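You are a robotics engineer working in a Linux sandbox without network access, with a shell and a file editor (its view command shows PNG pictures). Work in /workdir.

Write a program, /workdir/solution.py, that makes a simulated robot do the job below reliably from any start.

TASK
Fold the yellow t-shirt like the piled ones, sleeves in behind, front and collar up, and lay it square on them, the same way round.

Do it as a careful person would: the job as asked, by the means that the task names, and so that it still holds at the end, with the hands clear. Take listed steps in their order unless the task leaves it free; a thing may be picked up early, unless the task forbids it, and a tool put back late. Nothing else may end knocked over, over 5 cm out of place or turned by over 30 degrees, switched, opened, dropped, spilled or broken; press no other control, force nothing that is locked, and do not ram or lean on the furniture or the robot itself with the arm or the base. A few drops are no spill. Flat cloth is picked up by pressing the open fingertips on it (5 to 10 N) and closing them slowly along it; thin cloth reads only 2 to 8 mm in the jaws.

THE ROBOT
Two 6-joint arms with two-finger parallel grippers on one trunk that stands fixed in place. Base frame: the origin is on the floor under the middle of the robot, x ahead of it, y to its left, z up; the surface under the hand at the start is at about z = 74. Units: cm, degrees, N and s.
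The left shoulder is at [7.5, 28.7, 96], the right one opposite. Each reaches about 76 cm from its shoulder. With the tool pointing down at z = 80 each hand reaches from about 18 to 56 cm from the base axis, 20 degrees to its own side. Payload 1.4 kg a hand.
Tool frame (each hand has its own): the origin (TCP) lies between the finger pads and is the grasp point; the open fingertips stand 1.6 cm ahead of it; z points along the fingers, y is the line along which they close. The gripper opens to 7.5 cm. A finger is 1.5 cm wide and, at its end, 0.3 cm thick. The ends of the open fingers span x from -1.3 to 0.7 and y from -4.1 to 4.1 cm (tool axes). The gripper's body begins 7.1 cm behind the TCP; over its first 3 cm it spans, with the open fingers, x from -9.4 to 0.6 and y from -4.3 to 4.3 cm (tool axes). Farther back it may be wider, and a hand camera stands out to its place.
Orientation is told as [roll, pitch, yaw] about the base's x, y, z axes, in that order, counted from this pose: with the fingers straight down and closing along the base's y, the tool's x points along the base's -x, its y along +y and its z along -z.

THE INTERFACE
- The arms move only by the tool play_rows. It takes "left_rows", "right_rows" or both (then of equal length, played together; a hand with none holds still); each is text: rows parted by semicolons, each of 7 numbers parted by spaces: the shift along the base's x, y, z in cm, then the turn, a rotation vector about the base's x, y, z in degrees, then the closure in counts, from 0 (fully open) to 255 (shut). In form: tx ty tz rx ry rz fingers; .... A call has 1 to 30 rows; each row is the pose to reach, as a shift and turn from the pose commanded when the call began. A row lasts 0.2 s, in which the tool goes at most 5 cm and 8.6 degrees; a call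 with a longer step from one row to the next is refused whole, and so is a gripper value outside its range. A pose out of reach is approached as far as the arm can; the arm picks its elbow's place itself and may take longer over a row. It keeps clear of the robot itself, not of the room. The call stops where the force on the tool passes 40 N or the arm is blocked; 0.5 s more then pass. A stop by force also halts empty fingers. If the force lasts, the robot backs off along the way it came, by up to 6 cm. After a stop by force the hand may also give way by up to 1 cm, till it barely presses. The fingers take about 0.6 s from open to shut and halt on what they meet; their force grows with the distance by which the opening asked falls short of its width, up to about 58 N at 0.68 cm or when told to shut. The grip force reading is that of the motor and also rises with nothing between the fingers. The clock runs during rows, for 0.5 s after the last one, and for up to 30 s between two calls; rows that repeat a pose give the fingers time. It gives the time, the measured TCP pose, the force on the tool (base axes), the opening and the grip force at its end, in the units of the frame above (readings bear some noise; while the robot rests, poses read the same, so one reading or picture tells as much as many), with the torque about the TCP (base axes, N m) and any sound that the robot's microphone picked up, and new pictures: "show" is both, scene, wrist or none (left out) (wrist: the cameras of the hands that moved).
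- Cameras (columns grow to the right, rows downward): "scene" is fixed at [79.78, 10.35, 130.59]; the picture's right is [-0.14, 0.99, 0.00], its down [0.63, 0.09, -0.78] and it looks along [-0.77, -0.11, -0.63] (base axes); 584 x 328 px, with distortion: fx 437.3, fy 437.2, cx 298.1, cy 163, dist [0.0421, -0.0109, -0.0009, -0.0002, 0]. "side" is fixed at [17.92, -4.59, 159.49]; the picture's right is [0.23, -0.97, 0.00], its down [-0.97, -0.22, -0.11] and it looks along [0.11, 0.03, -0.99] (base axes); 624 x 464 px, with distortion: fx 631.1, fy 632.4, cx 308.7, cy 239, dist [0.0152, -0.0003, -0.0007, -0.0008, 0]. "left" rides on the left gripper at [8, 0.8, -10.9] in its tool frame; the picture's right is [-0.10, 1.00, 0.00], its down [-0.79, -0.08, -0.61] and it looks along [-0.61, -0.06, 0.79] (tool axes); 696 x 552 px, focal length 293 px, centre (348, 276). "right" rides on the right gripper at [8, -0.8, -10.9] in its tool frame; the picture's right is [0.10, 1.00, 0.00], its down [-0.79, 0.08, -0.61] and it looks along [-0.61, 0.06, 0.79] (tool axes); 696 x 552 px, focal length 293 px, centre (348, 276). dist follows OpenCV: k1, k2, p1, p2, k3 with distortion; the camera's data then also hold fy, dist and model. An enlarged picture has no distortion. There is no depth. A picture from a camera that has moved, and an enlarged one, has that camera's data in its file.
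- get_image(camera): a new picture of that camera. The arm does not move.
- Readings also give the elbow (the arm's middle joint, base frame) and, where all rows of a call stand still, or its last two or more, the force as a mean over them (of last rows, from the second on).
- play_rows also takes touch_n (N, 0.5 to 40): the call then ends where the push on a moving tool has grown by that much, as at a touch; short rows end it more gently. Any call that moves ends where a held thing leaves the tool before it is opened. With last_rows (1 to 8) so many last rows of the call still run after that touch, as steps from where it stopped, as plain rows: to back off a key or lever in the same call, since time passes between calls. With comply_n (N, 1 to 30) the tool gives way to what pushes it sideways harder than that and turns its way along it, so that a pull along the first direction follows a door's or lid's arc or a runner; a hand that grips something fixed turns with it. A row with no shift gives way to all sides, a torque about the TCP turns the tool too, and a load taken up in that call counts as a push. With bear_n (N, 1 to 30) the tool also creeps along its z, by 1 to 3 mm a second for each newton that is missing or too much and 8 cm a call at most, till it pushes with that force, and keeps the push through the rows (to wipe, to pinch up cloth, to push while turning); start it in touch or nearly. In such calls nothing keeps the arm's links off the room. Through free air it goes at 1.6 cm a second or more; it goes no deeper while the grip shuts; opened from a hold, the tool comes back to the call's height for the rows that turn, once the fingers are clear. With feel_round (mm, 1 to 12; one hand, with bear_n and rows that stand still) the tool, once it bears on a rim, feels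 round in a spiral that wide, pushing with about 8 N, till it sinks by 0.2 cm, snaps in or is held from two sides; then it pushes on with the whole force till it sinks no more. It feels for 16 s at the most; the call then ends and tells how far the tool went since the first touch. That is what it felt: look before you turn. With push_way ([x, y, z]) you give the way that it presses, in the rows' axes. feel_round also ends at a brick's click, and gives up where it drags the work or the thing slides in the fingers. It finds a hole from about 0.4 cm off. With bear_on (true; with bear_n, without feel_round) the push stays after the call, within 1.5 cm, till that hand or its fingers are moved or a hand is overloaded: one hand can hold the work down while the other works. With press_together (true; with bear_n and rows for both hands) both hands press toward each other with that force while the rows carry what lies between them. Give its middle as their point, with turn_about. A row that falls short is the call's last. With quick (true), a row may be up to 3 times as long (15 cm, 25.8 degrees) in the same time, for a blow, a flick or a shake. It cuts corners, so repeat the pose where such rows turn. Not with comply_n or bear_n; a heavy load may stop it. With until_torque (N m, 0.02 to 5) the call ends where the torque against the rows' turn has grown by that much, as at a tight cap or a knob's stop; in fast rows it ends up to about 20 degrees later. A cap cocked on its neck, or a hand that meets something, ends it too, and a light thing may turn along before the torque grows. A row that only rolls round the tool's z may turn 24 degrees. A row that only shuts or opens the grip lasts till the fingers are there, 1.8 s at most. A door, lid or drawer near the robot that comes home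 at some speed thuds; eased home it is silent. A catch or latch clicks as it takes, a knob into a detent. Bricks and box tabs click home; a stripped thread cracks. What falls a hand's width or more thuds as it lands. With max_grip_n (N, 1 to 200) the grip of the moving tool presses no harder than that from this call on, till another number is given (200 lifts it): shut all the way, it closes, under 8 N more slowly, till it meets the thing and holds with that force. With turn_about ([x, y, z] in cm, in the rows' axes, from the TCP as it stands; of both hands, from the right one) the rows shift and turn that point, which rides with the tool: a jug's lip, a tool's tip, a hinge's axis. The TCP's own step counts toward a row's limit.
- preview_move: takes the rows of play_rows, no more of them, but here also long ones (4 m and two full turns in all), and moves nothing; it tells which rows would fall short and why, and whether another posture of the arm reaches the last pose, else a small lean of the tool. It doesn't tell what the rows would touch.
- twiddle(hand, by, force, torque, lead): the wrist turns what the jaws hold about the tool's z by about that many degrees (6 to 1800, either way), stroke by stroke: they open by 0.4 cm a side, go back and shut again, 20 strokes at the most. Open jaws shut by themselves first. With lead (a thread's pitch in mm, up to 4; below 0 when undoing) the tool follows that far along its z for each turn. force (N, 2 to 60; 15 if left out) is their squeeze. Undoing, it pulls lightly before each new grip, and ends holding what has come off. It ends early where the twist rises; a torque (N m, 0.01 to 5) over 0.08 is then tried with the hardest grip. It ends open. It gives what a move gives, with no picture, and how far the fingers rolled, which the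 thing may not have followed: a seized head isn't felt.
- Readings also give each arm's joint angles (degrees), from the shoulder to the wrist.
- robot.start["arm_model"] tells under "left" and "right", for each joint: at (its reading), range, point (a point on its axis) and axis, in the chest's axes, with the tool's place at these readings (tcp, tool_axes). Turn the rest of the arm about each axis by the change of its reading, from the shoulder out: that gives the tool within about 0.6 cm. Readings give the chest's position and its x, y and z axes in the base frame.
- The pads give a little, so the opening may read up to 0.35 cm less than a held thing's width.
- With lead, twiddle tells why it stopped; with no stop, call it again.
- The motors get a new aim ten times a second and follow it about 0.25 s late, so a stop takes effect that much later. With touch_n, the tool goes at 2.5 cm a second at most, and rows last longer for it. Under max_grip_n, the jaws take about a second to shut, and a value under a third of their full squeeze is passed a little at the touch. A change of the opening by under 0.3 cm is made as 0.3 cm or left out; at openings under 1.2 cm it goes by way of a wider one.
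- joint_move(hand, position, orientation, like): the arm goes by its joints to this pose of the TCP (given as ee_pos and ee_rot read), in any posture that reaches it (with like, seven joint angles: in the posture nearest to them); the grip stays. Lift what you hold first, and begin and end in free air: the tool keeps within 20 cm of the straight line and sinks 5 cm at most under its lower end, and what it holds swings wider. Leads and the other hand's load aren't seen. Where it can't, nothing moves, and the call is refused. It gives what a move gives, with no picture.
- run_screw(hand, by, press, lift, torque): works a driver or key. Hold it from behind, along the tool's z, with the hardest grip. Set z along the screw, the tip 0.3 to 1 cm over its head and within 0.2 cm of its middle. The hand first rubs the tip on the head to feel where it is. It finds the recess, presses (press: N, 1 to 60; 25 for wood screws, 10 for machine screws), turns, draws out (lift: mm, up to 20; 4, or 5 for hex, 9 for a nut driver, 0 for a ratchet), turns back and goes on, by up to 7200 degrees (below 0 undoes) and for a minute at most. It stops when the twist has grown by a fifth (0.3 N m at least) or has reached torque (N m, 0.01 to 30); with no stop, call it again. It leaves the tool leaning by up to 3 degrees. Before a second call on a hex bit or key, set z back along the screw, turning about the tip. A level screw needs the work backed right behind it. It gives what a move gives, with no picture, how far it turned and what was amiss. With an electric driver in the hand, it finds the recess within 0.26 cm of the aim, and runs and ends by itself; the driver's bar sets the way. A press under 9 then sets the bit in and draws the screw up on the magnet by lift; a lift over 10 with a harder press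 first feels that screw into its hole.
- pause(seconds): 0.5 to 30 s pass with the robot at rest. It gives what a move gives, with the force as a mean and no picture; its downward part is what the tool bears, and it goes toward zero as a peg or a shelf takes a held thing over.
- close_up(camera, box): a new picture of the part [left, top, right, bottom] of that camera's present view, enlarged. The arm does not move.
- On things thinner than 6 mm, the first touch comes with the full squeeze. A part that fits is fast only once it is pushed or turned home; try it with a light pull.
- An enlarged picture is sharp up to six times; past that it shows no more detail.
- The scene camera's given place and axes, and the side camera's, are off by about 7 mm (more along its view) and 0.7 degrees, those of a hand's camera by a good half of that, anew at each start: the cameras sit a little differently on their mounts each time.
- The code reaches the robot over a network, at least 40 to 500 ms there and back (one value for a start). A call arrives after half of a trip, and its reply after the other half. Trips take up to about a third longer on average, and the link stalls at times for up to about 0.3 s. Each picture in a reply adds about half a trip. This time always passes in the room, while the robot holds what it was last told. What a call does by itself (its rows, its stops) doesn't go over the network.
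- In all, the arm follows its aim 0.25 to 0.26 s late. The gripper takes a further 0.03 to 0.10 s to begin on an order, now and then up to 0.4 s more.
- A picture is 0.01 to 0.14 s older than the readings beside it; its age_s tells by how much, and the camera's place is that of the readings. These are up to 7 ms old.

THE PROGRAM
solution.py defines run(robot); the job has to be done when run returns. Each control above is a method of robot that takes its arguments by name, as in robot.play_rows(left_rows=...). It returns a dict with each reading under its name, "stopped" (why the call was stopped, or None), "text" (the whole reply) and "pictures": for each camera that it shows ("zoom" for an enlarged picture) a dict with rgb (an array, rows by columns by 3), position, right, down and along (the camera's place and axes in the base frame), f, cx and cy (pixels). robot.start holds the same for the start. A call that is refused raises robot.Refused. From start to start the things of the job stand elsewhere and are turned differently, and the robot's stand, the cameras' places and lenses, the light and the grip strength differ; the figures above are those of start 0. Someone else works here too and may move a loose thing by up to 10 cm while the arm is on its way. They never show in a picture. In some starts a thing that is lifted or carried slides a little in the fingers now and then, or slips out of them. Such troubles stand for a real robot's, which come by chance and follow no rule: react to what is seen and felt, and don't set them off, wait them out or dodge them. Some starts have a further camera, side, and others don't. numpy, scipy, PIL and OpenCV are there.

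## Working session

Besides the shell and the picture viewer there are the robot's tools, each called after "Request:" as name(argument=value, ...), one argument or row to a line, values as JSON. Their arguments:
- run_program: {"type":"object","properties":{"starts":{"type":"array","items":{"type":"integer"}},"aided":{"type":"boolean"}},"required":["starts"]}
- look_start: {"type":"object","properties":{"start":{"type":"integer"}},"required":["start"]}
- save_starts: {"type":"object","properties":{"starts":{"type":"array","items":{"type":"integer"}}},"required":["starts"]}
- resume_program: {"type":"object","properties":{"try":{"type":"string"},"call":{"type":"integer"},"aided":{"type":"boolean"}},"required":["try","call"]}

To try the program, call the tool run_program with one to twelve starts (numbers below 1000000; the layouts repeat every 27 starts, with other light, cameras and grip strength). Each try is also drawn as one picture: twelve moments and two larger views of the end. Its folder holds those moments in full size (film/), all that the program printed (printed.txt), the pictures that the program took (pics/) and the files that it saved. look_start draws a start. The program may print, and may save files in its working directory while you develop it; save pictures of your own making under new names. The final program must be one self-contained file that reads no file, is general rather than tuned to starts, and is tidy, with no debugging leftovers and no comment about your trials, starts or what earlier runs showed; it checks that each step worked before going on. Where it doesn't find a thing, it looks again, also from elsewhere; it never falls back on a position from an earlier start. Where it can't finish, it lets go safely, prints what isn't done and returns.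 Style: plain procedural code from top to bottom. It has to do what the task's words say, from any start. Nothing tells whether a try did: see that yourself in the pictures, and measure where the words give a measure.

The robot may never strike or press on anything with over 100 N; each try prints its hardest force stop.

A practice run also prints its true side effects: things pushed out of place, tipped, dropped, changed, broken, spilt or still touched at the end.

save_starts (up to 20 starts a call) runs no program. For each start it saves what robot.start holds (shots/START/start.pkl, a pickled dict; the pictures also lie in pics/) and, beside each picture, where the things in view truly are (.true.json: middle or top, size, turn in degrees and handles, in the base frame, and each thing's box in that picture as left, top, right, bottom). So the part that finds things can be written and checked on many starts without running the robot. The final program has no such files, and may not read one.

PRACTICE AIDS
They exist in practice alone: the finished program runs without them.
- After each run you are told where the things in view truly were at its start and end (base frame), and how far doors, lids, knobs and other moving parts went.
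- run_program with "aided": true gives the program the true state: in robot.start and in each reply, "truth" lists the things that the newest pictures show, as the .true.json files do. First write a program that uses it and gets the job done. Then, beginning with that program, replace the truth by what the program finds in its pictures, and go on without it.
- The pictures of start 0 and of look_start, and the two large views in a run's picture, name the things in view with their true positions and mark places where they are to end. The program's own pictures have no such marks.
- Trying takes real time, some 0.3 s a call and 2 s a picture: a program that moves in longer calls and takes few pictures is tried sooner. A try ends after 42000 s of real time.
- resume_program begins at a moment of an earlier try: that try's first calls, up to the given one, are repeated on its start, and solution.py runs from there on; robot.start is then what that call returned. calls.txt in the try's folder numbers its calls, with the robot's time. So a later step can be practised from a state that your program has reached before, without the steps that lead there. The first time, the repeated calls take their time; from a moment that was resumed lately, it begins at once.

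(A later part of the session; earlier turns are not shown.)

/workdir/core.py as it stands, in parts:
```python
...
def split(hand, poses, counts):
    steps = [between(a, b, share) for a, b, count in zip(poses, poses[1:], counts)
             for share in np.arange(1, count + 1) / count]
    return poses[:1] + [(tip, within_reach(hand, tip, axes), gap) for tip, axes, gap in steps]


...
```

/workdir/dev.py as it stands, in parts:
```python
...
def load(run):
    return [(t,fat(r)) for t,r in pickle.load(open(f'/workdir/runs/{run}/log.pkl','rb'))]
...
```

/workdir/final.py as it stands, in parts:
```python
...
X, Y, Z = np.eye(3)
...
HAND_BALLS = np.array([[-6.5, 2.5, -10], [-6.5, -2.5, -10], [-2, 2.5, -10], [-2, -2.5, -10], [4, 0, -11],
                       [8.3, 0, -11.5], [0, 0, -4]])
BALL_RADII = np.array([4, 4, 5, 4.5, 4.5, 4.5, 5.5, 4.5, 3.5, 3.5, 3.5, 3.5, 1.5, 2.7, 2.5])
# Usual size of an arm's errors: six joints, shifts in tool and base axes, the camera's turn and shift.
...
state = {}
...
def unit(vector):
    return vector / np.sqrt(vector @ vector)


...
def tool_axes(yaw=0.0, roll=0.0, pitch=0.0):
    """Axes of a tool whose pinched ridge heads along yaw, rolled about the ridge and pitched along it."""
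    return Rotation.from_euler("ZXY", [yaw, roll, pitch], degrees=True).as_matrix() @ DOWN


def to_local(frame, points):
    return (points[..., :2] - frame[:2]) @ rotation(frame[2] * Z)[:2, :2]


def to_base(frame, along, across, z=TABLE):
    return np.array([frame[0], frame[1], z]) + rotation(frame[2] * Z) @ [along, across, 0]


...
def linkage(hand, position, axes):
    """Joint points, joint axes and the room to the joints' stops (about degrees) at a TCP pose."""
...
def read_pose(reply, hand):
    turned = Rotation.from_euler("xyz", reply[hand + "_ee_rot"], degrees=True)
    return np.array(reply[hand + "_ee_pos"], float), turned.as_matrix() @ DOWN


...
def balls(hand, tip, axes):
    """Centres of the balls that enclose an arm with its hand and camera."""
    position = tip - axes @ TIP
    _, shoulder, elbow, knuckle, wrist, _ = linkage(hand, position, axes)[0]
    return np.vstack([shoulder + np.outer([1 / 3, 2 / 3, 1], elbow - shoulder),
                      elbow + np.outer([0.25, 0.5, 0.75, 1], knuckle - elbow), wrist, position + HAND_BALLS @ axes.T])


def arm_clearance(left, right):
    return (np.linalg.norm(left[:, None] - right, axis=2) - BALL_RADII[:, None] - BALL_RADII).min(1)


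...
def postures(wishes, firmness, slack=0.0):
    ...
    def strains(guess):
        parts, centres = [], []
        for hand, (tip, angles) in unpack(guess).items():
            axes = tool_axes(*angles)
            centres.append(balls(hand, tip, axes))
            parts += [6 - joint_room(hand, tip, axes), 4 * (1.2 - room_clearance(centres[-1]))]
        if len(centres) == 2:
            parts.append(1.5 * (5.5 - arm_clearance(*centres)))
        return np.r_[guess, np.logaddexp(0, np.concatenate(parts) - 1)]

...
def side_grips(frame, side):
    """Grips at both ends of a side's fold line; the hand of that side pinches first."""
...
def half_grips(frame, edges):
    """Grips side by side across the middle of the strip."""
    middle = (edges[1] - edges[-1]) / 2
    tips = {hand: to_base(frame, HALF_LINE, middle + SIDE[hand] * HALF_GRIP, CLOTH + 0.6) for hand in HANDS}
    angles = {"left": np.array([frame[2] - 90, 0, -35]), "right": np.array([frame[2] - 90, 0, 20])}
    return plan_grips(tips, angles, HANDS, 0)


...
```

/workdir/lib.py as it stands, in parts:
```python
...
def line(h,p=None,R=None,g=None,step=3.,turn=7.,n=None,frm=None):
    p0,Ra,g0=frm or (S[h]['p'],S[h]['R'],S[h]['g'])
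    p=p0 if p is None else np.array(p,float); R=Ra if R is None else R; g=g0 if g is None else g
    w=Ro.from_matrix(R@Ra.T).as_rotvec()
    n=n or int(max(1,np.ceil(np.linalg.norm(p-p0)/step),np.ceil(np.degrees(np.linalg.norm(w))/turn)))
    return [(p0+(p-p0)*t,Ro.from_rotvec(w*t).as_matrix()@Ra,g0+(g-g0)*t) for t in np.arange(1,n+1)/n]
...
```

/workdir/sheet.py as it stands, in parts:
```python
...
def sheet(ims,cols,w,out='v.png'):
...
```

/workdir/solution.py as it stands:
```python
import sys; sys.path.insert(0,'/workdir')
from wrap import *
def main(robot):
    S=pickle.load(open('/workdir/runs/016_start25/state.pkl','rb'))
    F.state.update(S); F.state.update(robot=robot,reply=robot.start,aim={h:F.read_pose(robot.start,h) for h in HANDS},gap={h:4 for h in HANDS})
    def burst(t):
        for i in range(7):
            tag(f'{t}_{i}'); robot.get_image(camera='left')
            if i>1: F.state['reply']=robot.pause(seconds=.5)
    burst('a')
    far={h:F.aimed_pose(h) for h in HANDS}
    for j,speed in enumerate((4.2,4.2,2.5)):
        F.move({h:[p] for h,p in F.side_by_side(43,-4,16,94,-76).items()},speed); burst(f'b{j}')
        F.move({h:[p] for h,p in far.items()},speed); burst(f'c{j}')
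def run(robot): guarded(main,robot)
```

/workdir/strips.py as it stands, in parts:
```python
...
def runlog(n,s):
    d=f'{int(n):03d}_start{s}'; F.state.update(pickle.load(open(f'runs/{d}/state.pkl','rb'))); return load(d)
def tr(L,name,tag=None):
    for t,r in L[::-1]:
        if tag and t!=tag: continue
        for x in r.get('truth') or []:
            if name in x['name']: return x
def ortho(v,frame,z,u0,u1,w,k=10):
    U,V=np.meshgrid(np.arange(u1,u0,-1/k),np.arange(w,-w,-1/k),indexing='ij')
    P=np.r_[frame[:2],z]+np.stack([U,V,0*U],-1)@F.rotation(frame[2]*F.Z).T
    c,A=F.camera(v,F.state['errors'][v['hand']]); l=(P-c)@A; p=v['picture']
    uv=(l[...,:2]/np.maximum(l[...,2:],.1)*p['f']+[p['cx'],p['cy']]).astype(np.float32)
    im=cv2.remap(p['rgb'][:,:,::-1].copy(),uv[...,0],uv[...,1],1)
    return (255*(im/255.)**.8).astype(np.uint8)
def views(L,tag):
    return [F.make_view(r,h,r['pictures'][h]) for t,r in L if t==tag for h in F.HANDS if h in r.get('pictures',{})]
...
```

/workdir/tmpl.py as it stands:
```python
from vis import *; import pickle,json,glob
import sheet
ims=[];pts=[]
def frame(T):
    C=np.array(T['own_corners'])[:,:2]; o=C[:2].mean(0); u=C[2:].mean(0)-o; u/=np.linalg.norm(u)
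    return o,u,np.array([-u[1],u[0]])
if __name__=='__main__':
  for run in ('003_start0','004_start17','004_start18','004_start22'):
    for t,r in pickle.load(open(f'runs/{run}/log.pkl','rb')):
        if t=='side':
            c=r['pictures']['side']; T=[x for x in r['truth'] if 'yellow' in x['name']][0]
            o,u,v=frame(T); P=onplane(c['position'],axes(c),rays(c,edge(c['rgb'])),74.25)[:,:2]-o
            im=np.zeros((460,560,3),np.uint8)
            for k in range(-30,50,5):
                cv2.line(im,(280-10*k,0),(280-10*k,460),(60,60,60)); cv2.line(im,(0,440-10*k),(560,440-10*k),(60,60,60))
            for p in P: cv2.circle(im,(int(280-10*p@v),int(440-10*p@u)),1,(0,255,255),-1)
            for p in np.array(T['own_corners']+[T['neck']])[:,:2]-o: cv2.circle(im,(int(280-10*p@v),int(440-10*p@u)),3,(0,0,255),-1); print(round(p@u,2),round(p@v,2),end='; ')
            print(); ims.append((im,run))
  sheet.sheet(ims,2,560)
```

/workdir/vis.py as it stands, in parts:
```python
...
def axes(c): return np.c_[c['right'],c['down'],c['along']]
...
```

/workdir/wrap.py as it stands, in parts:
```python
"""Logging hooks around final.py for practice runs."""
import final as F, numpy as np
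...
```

```bash
cd /workdir && sed -n 1,40p runs/016_start10/trace.txt | cut -c1-200 | tail -24; python3 - <<'E'
from strips import *
np.set_printoptions(precision=1,suppress=True,linewidth=200)
L=runlog(16,10); r=L[19][1]
B={}
for h in F.HANDS:
    p,A=F.read_pose(r,h); B[h]=F.balls(h,p+A@F.TIP,A); print(h,r[h+'_joint angles'],r[h+'_elbow'],'\n',F.linkage(h,p,A)[0][:5].tolist().__repr__()[:0],F.linkage(h,p,A)[0][1:5])
d=np.linalg.norm(B['left'][:,None]-B['right'],axis=2)-F.BALL_RADII[:,None]-F.BALL_RADII
for k in np.argsort(d.ravel())[:5]:
    i,j=np.unravel_index(k,d.shape); print(i,j,d[i,j].round(1),B['left'][i],B['right'][j])
E
ls runs/016_start10/film
```

```text
#15 [pinch1] play_rows n=4 t=22.1 real=143
    r tip=[66.98 -8.08 74.54] rot=[ -1.9 -41.5   3.8] F=[-1.61, -0.62, 5.62] gap=3.78 g=0.2
#16 [pinch1] play_rows n=1 t=24.7 real=246
    r tip=[67.69 -7.92 74.47] rot=[ -1.5 -42.9   3.3] F=[3.5, 2.2, 8.1] gap=0.3 g=36.9
held right 0.3 36.9
#17 [pinch1] play_rows n=5 t=26.3 real=315
    l tip=[36.04  4.39 83.78] rot=[ -4.  -11.4  -1.3] F=[-3.2, 2.5, -1.0] gap=3.95 g=0.1
    r tip=[67.39 -8.29 74.5 ] rot=[ 30.2 -32.  -12.5] F=[-7.8, -2.1, 3.5] gap=0.29 g=36.5
#18 [pinch1] play_rows n=5 t=28.0 real=379
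    l tip=[35.13 -7.02 78.57] rot=[ -5.9 -10.8  -0.8] F=[-4.4, 4.9, 0.8] gap=3.95 g=0.1
    r tip=[66.86 -8.29 74.54] rot=[ 41.  -25.1 -16.2] F=[-6.6, -0.7, 4.0] gap=0.29 g=35.9
    ! left hand out of reach, approached as far as the arm can: row 5 (row 5: the arm would meet the other arm; short by 0.7 cm and 0.0 degrees)
#19 [pinch1] pause n=0 t=29.1 real=410
    l tip=[35.1  -6.97 78.57] rot=[ -5.7 -10.7  -0.7] F=[-3.84, 5.08, 0.52] gap=3.95 g=0.1
    r tip=[66.86 -8.29 74.54] rot=[ 41.  -25.  -16.2] F=[-6.77, -1.21, 3.27] gap=0.29 g=36.3
#20 [pinch1] play_rows n=4 t=29.9 real=430
    l tip=[35.1  -6.97 78.57] rot=[ -5.7 -10.7  -0.7] F=[-3.8, 3.9, 0.3] gap=3.95 g=0.1
    ! left hand out of reach, approached as far as the arm can: row 1 (row 1: the arm would meet the other arm; short by 0.7 cm and 0.0 degrees)
#21 [pinch1] pause n=0 t=31.0 real=462
    l tip=[35.11 -6.98 78.56] rot=[ -5.8 -10.7  -0.7] F=[-3.69, 4.24, 0.54] gap=3.95 g=0.0
    r tip=[66.86 -8.28 74.54] rot=[ 41.1 -25.  -16.2] F=[-5.94, -0.99, 3.56] gap=0.29 g=36.3
#22 [pinch1] play_rows n=4 t=31.9 real=487
    l tip=[35.13 -7.01 78.43] rot=[ -5.7 -10.7  -0.7] F=[-3.8, 4.6, 0.8] gap=3.95 g=0.0
    ! left hand out of reach, approached as far as the arm can: row 1 (row 1: the arm would meet the other arm; short by 0.5 cm and 0.0 degrees)
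left [51.3, 51.5, 0.0, 67.4, 49.8, 94.5, 49.6] [20.19, 12.3, 112.41] 
  [[  7.2  28.4  96. ]
 [ 20.1  12.3 112.5]
 [ 35.3  -6.7 105.8]
 [ 36.2  -7.8  98.6]]
right [11.1, 80.0, 0.0, 37.9, 21.6, 64.1, 27.5] [33.49, -24.6, 100.59] 
  [[  8.  -29.6  96. ]
 [ 33.5 -24.6 100.7]
 [ 57.4 -20.   94.5]
 [ 62.1 -19.   88.8]]
9 4 5.7 [ 39.5 -11.   92.7] [ 45.4 -22.3  97.6]
9 3 6.0 [ 39.5 -11.   92.7] [ 39.4 -23.5  99.2]
7 3 7.0 [36.2 -7.8 98.6] [ 39.4 -23.5  99.2]
11 3 7.2 [ 35.  -11.   91.8] [ 39.4 -23.5  99.2]
7 2 7.7 [36.2 -7.8 98.6] [ 33.5 -24.6 100.7]
00_0s.png
01_6s.png
02_6s.png
03_17s.png
04_17s.png
05_25s.png
06_25s.png
07_30s.png
08_30s.png
09_36s.png
10_36s.png
11_40s.png
```

View /workdir/runs/016_start10/film.png

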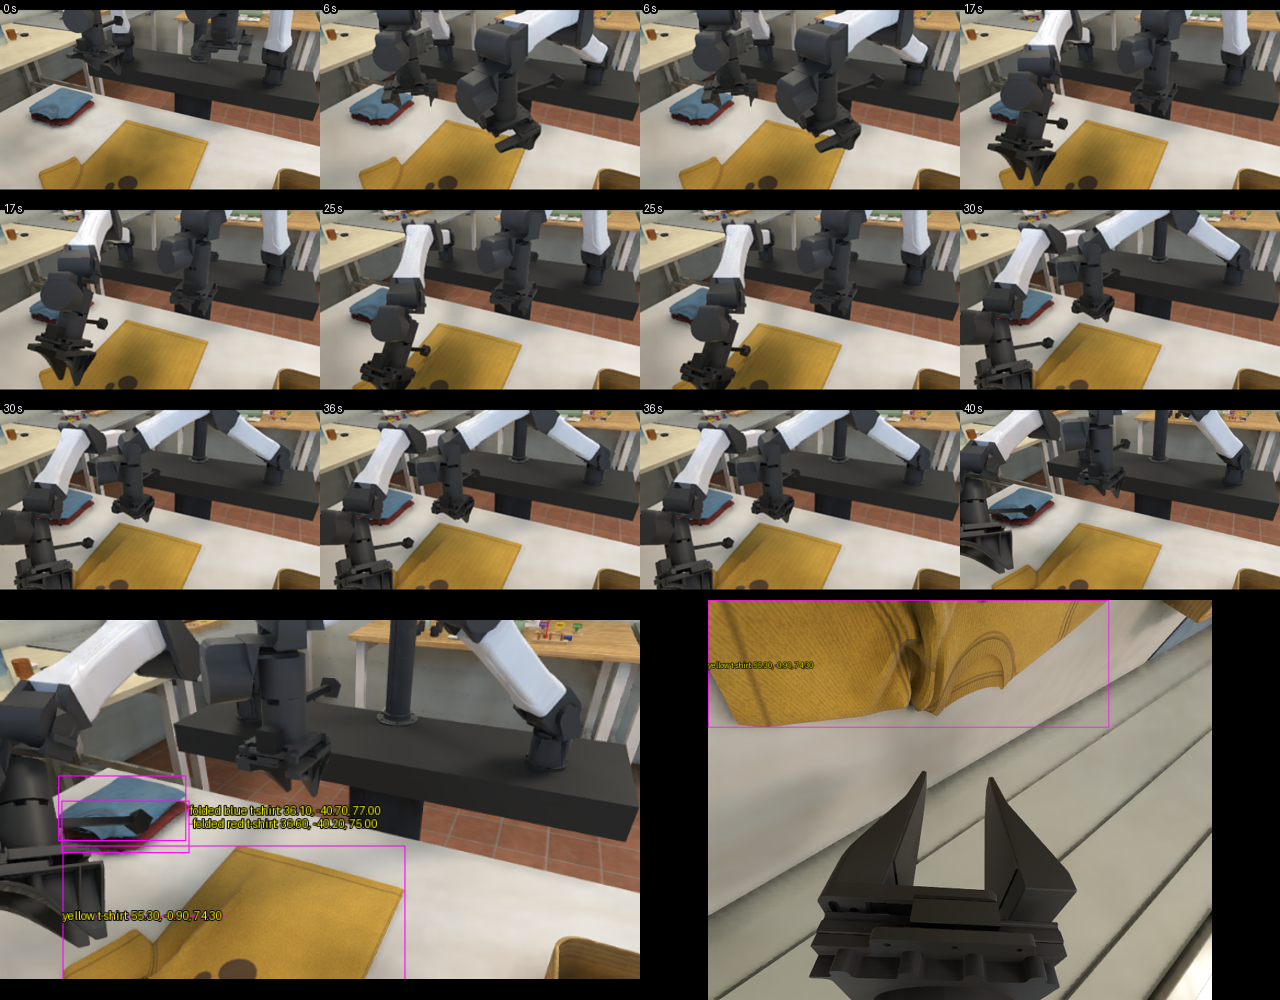

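```bash
cd /workdir && sed -n 1,40p coll2.py; python3 - <<'E'
import pickle
s=pickle.load(open('/workdir/shots/10/start.pkl','rb')); print(s['arm_model']['left'])
E
grep -l preview_move runs/*/solution.py | head -3
```

```text
from coll import *
np.set_printoptions(precision=1,suppress=True,linewidth=150)
L=pickle.load(open(f'runs/008_start0/prev.pkl','rb'))
for side,P,A,t in L[:44]:
    m=re.findall(r'(\w+) hand would fall short: row ([\d, ]+)',t)
    r=int(m[0][1].split(',')[0]) if m else len(P)
    d=dists(P[r-1],A); i=d.argmin()
    print(int(side),len(P),[(a[0],b[:12]) for a,b in m],K[i//7],K[i%7],round(d.min(),1),P[r-1]['left'],P[r-1]['right'])
{'at': [27.55, 9.97, 0.0, 87.04, 82.35, 89.6, 27.0], 'range': [[-148.0, 173.0], [-88.0, 118.0], [0.0, 0.0], [2.0, 175.0], [-88.0, 88.0], [2.0, 178.0], [-118.0, 118.0]], 'point': [[6.0, 30.0, -4.09], [7.77, 29.07, 0.0], [7.77, 29.07, 0.0], [11.82, 26.96, 26.0], [34.03, 15.37, 28.97], [37.61, 13.51, 21.61], [34.13, 15.3, 18.04]], 'axis': [[0.0, 0.0, -1.0], [0.4625, 0.8866, 0.0], [0.0, 0.0, 0.0], [0.4625, 0.8866, 0.0], [0.4625, 0.8866, 0.0], [0.8866, -0.4624, 0.0111], [-0.0066, 0.0114, 0.9999]], 'slides': [False, False, False, False, False, False, False], 'tcp': [29.82, 15.19, 4.91], 'tool_axes': [[-0.9999, 0.0096, -0.0067], [0.0096, 0.9999, -0.0113], [0.0066, -0.0114, -0.9999]]}
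runs/008_start0/solution.py
runs/008_start27/solution.py
runs/008_start54/solution.py
```

```bash
cd /workdir && cat runs/008_start0/solution.py; python3 - <<'E'
import pickle
L=pickle.load(open('/workdir/runs/008_start0/prev.pkl','rb'))
print(len(L)); print(L[0][3][:900]); print(L[5][3][:900])
E
```

```text
import sys; sys.path.insert(0,'/workdir')
from steps import *
from dev import *
import re
def run(robot):
    k=claim('c'); rng=np.random.default_rng(k); begin(robot)
    move(both(30,0,24,90)); aim=state['aim']; out=[]; t0=time.time()
    def ok(h,p,A): return linkage(h,p-A@TIP,A)[2]>3
    while time.time()-t0<240 and len(out)<400:
        side=rng.random()<.25
        if side:
            x=rng.uniform(28,56); y=rng.uniform(-15,10); z=rng.uniform(74.5,95); hd=rng.uniform(-15,25); r=rng.uniform(-10,30)
            A={h:turn(Z,hd)@turn(Y,-r)@tool_axes(-SIDE[h]*90,-rng.uniform(10,45)) for h in HANDS}
            lat=turn(Z,hd)@Y; c=np.array([x,y,z])
            P=[{h:c+SIDE[h]*lat*d for h in HANDS} for d in np.linspace(16,1,26)]
        else:
            y=rng.uniform(-15,15); z=rng.uniform(74.5,90); hd=rng.uniform(-15,15); xn=rng.uniform(21,34)
            A={'left':turn(Z,hd)@turn(X,rng.uniform(-35,20))@tool_axes(0,rng.uniform(-45,-10)),'right':turn(Z,hd)@turn(X,rng.uniform(-20,35))@tool_axes(0,rng.uniform(-10,25))}
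            n=np.array([xn,y,z]); f=n+turn(Z,hd)@X*rng.uniform(24,34)
            P=[{'left':f+Y*d*.5,'right':n-Y*d} for d in np.linspace(16,-9,26)]
        good=[all(ok(h,p[h],A[h]) for h in HANDS) for p in P]
        if not all(good[:14]): continue
        P=P[:(good+[False]).index(False)]
        rows={h+'_rows':';'.join(' '.join('%.3f'%v for v in np.r_[p[h]-A[h]@TIP-aim[h][0],Rotation.from_matrix(A[h]@aim[h][1].T).as_rotvec(degrees=True)])+' 150' for p in P) for h in HANDS}
        try: r=robot.preview_move(**rows)
        except robot.Refused as e: say('refused',e); continue
        if len(out)<4: say({k:v for k,v in r.items() if k!='pictures'})
        out.append((side,P,A,r['text']))
    pickle.dump(out,open('prev.pkl','wb')); print(len(out))
400
every row is in reach
left hand would fall short: row 16 (row 16: the arm would meet the other arm; short by 0.5 cm and 0.0 degrees; another posture of the arm reaches the last pose)
```

```bash
cd /workdir && cat > coll3.py <<'E'
import pickle,re,numpy as np,final as F
np.set_printoptions(precision=1,suppress=True,linewidth=170)
S=[]
for s in (0,27,54):
    for side,P,A,t in pickle.load(open(f'runs/008_start{s}/prev.pkl','rb')):
        m=re.findall(r'row (\d+): the arm would meet the other arm',t)
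        if m:
            r=min(map(int,m))
            if r>1: S.append((side,True,P[r-1],A,P[r-2]))
        elif 'every row' in t: S.append((side,False,P[-1],A,None))
def balls(h,tip,A,ext):
    B=F.balls(h,tip,A); pts,ax,_=F.linkage(h,tip-A@F.TIP,A)
    return np.vstack([B[:15],pts[4]-ext[0]*ax[4]+ext[2]*F.unit(pts[3]-pts[4])])
def cl(P,A,ext):
    R=np.r_[F.BALL_RADII[:15],ext[1]]; a,b=(balls(h,P[h],A[h],ext) for h in F.HANDS)
    d=np.linalg.norm(a[:,None]-b,axis=2)-R[:,None]-R; return d.min(),np.unravel_index(d.argmin(),d.shape)
if __name__=='__main__':
  for ext in ((0,0,0),(5,4,0),(6,4,0),(7,4,0),(6,4.5,1),(7,3.5,0),(8,3.5,0)):
    for side in (0,1):
        hit=np.array([cl(P,A,ext)[0] for sd,c,P,A,_ in S if c and sd==side]); free=np.array([cl(Q or P,A,ext)[0] for sd,c,P,A,Q in S if sd==side])
        print(ext,side,len(hit),'hit',np.percentile(hit,[0,10,50,90,97,100]),'free',np.percentile(free,[0,3,10,50]))
  for sd,c,P,A,_ in S:
    if c and cl(P,A,(6,4,0))[0]>4: print(sd,cl(P,A,(6,4,0)),P)
E
python3 coll3.py | cut -c1-220 | head -40
```

```text
(0, 0, 0) 0 293 hit [-5.  -3.1 -0.4  2.7  3.4  5. ] free [-8.8 -6.7 -4.7  0. ]
(0, 0, 0) 1 84 hit [-5.2 -4.5 -3.1 -1.   0.1  1.3] free [-8.9 -6.8 -6.4 -3.8]
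(5, 4, 0) 0 293 hit [-5.  -3.1 -0.8  0.6  1.   1.8] free [-8.8 -6.7 -4.8 -0.4]
(5, 4, 0) 1 84 hit [-5.2 -4.5 -3.1 -1.   0.1  1.3] free [-8.9 -7.  -6.6 -3.8]
(6, 4, 0) 0 293 hit [-5.  -3.1 -1.3 -0.1  0.4  1.6] free [-8.8 -6.7 -4.9 -0.7]
(6, 4, 0) 1 84 hit [-5.2 -4.5 -3.1 -1.  -0.4  0.2] free [-8.9 -7.  -6.6 -3.8]
(7, 4, 0) 0 293 hit [-5.  -3.3 -1.8 -0.6 -0.1  1.6] free [-8.8 -6.7 -4.9 -1.2]
(7, 4, 0) 1 84 hit [-5.2 -4.5 -3.1 -1.6 -1.1 -1. ] free [-8.9 -7.  -6.6 -3.8]
(6, 4.5, 1) 0 293 hit [-5.  -3.3 -1.8 -0.8 -0.4  1.1] free [-8.8 -6.9 -5.3 -1.1]
(6, 4.5, 1) 1 84 hit [-5.2 -4.5 -3.1 -1.3 -0.5 -0.1] free [-8.9 -7.8 -7.  -3.8]
(7, 3.5, 0) 0 293 hit [-5.  -3.2 -1.5 -0.3  0.3  1.6] free [-8.8 -6.7 -4.9 -0.8]
(7, 3.5, 0) 1 84 hit [-5.2 -4.5 -3.1 -1.  -0.4 -0. ] free [-8.9 -6.8 -6.4 -3.8]
(8, 3.5, 0) 0 293 hit [-5.  -3.4 -2.  -0.7 -0.   1.6] free [-8.8 -6.7 -4.9 -1.3]
(8, 3.5, 0) 1 84 hit [-5.2 -4.5 -3.1 -1.6 -1.2 -1.1] free [-8.9 -6.8 -6.4 -3.8]
```

```bash
cd /workdir && cp final.py final_v3.py && python3 - <<'E'
s=open('final.py').read()
def rep(a,b,n=1):
    global s
    assert s.count(a)==n,(a,s.count(a)); s=s.replace(a,b)
rep("BALL_RADII = np.array([4, 4, 5, 4.5, 4.5, 4.5, 5.5, 4.5, 3.5,","BALL_RADII = np.array([4, 4, 5, 4.5, 4.5, 4.5, 5.5, 4.5, 4, 3.5,")
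rep('''    _, shoulder, elbow, knuckle, wrist, _ = linkage(hand, position, axes)[0]
''','''    (_, shoulder, elbow, knuckle, wrist, _), joint_axes, _ = linkage(hand, position, axes)
''')
rep('''knuckle - elbow), wrist, position + HAND_BALLS @ axes.T])''','''knuckle - elbow),
                      wrist, wrist - 6.5 * joint_axes[4], position + HAND_BALLS @ axes.T])''')
rep("1.5 * (5.5 - arm_clearance(*centres))","1.5 * (5 - arm_clearance(*centres))")
open('final.py','w').write(s)
E
cat > cmp.py <<'E'
import sys,json,numpy as np,importlib
np.set_printoptions(precision=0,suppress=True,linewidth=200)
from tmpl import frame
M=[importlib.import_module(m) for m in sys.argv[1].split(',')]
import final as N
for F in M+[N]: F.state['errors']={h:np.zeros(18) for h in F.HANDS}
for n in map(int,sys.argv[2:]):
    th={}
    for c in ('left','right','scene','side'):
        try:
            for t in json.load(open(f'shots/{n}/pics/000_{c}.true.json'))['things']: th[t['name']]=t
        except FileNotFoundError: pass
    o,u,v=frame([t for t in th.values() if 'yellow' in t['name']][0]); f=np.r_[o,np.degrees(np.arctan2(u[1],u[0]))]
    f2=f-[0,np.clip(4+F.to_base(f,20,0)[1],6,13),0]
    for F in M:
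        out=[]
        for g in (F.side_grips(f,-1),F.side_grips(f2,1),F.half_grips(f2+[0,4.5,0],{-1:7,1:9})):
            a,b=g['order']; c=N.arm_clearance(N.balls(a,g['pinch'][a][0],N.tool_axes(*g['aside'])),N.balls(b,g['pinch'][b][0],N.tool_axes(*g['pinch'][b][1]))).min()
            out.append(f"{a[0]}@{g['pinch'][a][0][0]:.0f} {g['pinch'][a][1]} {g['aside']} {g['pinch'][b][1]} s{g['strain']:.1f} c{c:.1f}")
        print(n,' | '.join(out))
E
python3 cmp.py final_v3,final 10 22 7 15 21 5 20 3 14
```

```text
10 r@67 [  1.   0. -40.] [ -1.  37. -28.] [ 1. -0. -3.] s1.8 c2.1 | l@67 [ -2.  -0. -44.] [  1. -35. -30.] [ 0.  0. -2.] s2.1 c3.1 | l@52 [-90.   0. -44.] [-90.  -0. -44.] [-90.  -0.  30.] s0.6 c6.0
10 r@67 [  1.   0. -40.] [  0.  49. -26.] [ 1. -0.  6.] s2.5 c3.8 | l@67 [ -2.  -0. -44.] [  2. -46. -27.] [ 0.  0. -8.] s2.4 c4.7 | l@52 [-90.  -0. -43.] [-90.   0. -43.] [-90.   0.  29.] s0.5 c5.6
22 r@62 [  8.   0. -36.] [  7.  38. -25.] [ 8. -0. -5.] s1.7 c2.3 | l@60 [  7.  -0. -26.] [  8. -25. -13.] [ 8.  0. -0.] s1.5 c6.4 | l@46 [-82.  -0. -44.] [-82.  -0. -44.] [-82.  -0.  30.] s0.6 c6.0
22 r@32 [ 8.  0. -7.] [ 8. 27. -7.] [  6.  -0. -43.] s1.8 c5.4 | l@60 [  7.  -0. -26.] [  8. -25. -13.] [ 8.  0. -0.] s1.5 c6.5 | l@46 [-82.  -0. -43.] [-82.   0. -43.] [-82.   0.  29.] s0.5 c5.6
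7 r@60 [  3.   0. -24.] [  2.  36. -14.] [ 3. -0. -1.] s1.4 c3.8 | l@59 [  2.  -0. -26.] [  3. -26. -14.] [3. 0. 1.] s1.4 c5.6 | l@44 [-87.  -0. -44.] [-87.  -0. -44.] [-87.   0.  30.] s0.6 c6.0
7 r@60 [  2.   0. -24.] [  2.  38. -17.] [ 4. -0. -1.] s1.3 c4.9 | l@59 [  2.  -0. -26.] [  3. -27. -14.] [3. 0. 1.] s1.5 c5.8 | l@44 [-87.  -0. -43.] [-87.   0. -43.] [-87.   0.  29.] s0.5 c5.6
15 r@55 [-0.  0. -9.] [-0. 40. -9.] [ 2. -0. 11.] s1.0 c5.4 | l@24 [ 1.  0. 12.] [  1. -13.  11.] [  2.   0. -18.] s1.6 c3.6 | l@40 [-90.  -0. -44.] [-90.  -0. -44.] [-90.   0.  30.] s0.6 c6.0
15 r@55 [-0.  0. -9.] [-0. 36. -8.] [ 1. -0. 10.] s0.9 c4.9 | l@24 [ 1.  0. 11.] [  1. -10.   9.] [  0.   0. -19.] s1.6 c4.2 | l@40 [-90.  -0. -43.] [-90.   0. -43.] [-90.   0.  29.] s0.5 c5.6
21 r@26 [13.  0.  4.] [13. 18.  3.] [ 10.  -0. -43.] s1.8 c3.0 | l@53 [ 13.  -0. -13.] [ 13. -17.  -1.] [13.  0. 13.] s1.3 c3.2 | l@39 [-77.   0. -44.] [-77.  -0. -44.] [-77.  -0.  30.] s0.6 c6.0
21 r@26 [13.  0.  4.] [13. 30.  2.] [ 10.  -0. -42.] s1.8 c5.3 | l@53 [ 12.  -0. -13.] [ 12. -27.   5.] [13.  0. 12.] s1.9 c5.2 | l@39 [-77.  -0. -43.] [-77.  -0. -43.] [-77.   0.  29.] s0.5 c5.6
5 r@23 [-9. -0. 16.] [-9. 18. 16.] [ -8.  -0. -13.] s1.6 c2.7 | l@55 [ -6.  -0. -14.] [ -6. -44. -14.] [-8.  0.  9.] s1.2 c5.3 | l@40 [-96.  -0. -38.] [-96.  -0. -38.] [-82.  -0.  36.] s2.4 c6.4
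5 r@23 [-11.  -0.  14.] [-11.  13.  13.] [ -6.  -0. -16.] s1.7 c4.3 | l@55 [ -6.  -0. -14.] [ -6. -41. -13.] [-8.  0.  9.] s1.1 c4.9 | l@40 [-96.  -0. -38.] [-96.  -0. -38.] [-82.  -0.  36.] s2.4 c6.1
20 r@26 [7. 0. 7.] [ 7. 14.  6.] [  7.  -0. -17.] s0.8 c4.6 | l@55 [ 7. -0. -9.] [  7. -24.  -4.] [ 7.  0. 11.] s0.8 c4.6 | l@40 [-83.   0. -42.] [-83.   0. -42.] [-81.  -0.  31.] s0.7 c6.1
20 r@26 [7. 0. 7.] [ 7. 13.  6.] [  7.  -0. -17.] s0.9 c4.8 | l@55 [ 7. -0. -9.] [  7. -25.  -0.] [ 7.  0. 11.] s1.1 c5.4 | l@40 [-83.  -0. -41.] [-83.   0. -41.] [-81.  -0.  31.] s0.6 c5.7
3 r@53 [ 3.  0. -9.] [ 3. 32. -4.] [ 4. -0. 13.] s1.0 c5.1 | l@52 [  3.  -0. -11.] [  3. -20.  -2.] [ 3.  0. 14.] s1.2 c4.0 | l@37 [-87.  -0. -43.] [-87.   0. -43.] [-87.  -0.  30.] s0.6 c6.0
3 r@53 [ 3.  0. -9.] [ 3. 29. -4.] [ 3. -0. 12.] s1.0 c5.2 | l@52 [  3.  -0. -11.] [  3. -25.   1.] [ 3.  0. 12.] s1.4 c5.1 | l@37 [-87.   0. -43.] [-87.   0. -43.] [-87.  -0.  29.] s0.5 c5.6
14 r@26 [15.  0.  6.] [15. 27.  3.] [ 13.  -0. -29.] s1.4 c5.3 | l@52 [15. -0. -5.] [ 14. -15.   0.] [14.  0. 14.] s0.8 c3.1 | l@38 [-76.   0. -44.] [-76.  -0. -44.] [-76.  -0.  30.] s0.6 c6.0
14 r@26 [15.  0.  6.] [15. 20.  4.] [ 13.  -0. -29.] s1.3 c4.9 | l@52 [15. -0. -5.] [ 14. -21.   8.] [14.  0. 13.] s1.5 c5.2 | l@38 [-76.  -0. -43.] [-76.  -0. -43.] [-76.   0.  29.] s0.5 c5.6
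```

```bash
cd /workdir && cat > two.py <<'E'
import sys,re
from strips import *
ims=[]; tag=sys.argv[1]
for a in sys.argv[3:]:
    n,ss=a.split(':')
    for s in ss.split(','):
        L=runlog(n,s); vs=views(L,tag)[-2:]; T=open(f'runs/{int(n):03d}_start{s}/trace.txt').read()
        m=re.findall(r'located \[(.*?)\] \[(.*?), (.*?)\]',T)[-1]; f=np.array(m[0].split(),float)
        rr=[r for t,r in L if t==tag][-1]; Y=tr([(tag,rr)],'yellow')
        for v in vs:
            im=ortho(v,f,75,-3,43,14,10)
            for e in m[1:]: cv2.line(im,(int(140-10*float(e)),0),(int(140-10*float(e)),460),(0,255,0),1)
            if Y:
                p=F.to_local(f,np.array(Y['neck'])); cv2.circle(im,(int(140-10*p[1]),int(430-10*p[0])),3,(0,0,255),-1)
            ims.append((im,f'{s} {v["hand"]}'))
sheet.sheet(ims,int(sys.argv[2]),1900//int(sys.argv[2]))
E
python3 two.py after2 8 16:12,6,3,8,15,21,7,26
```

```text
(no output)
```

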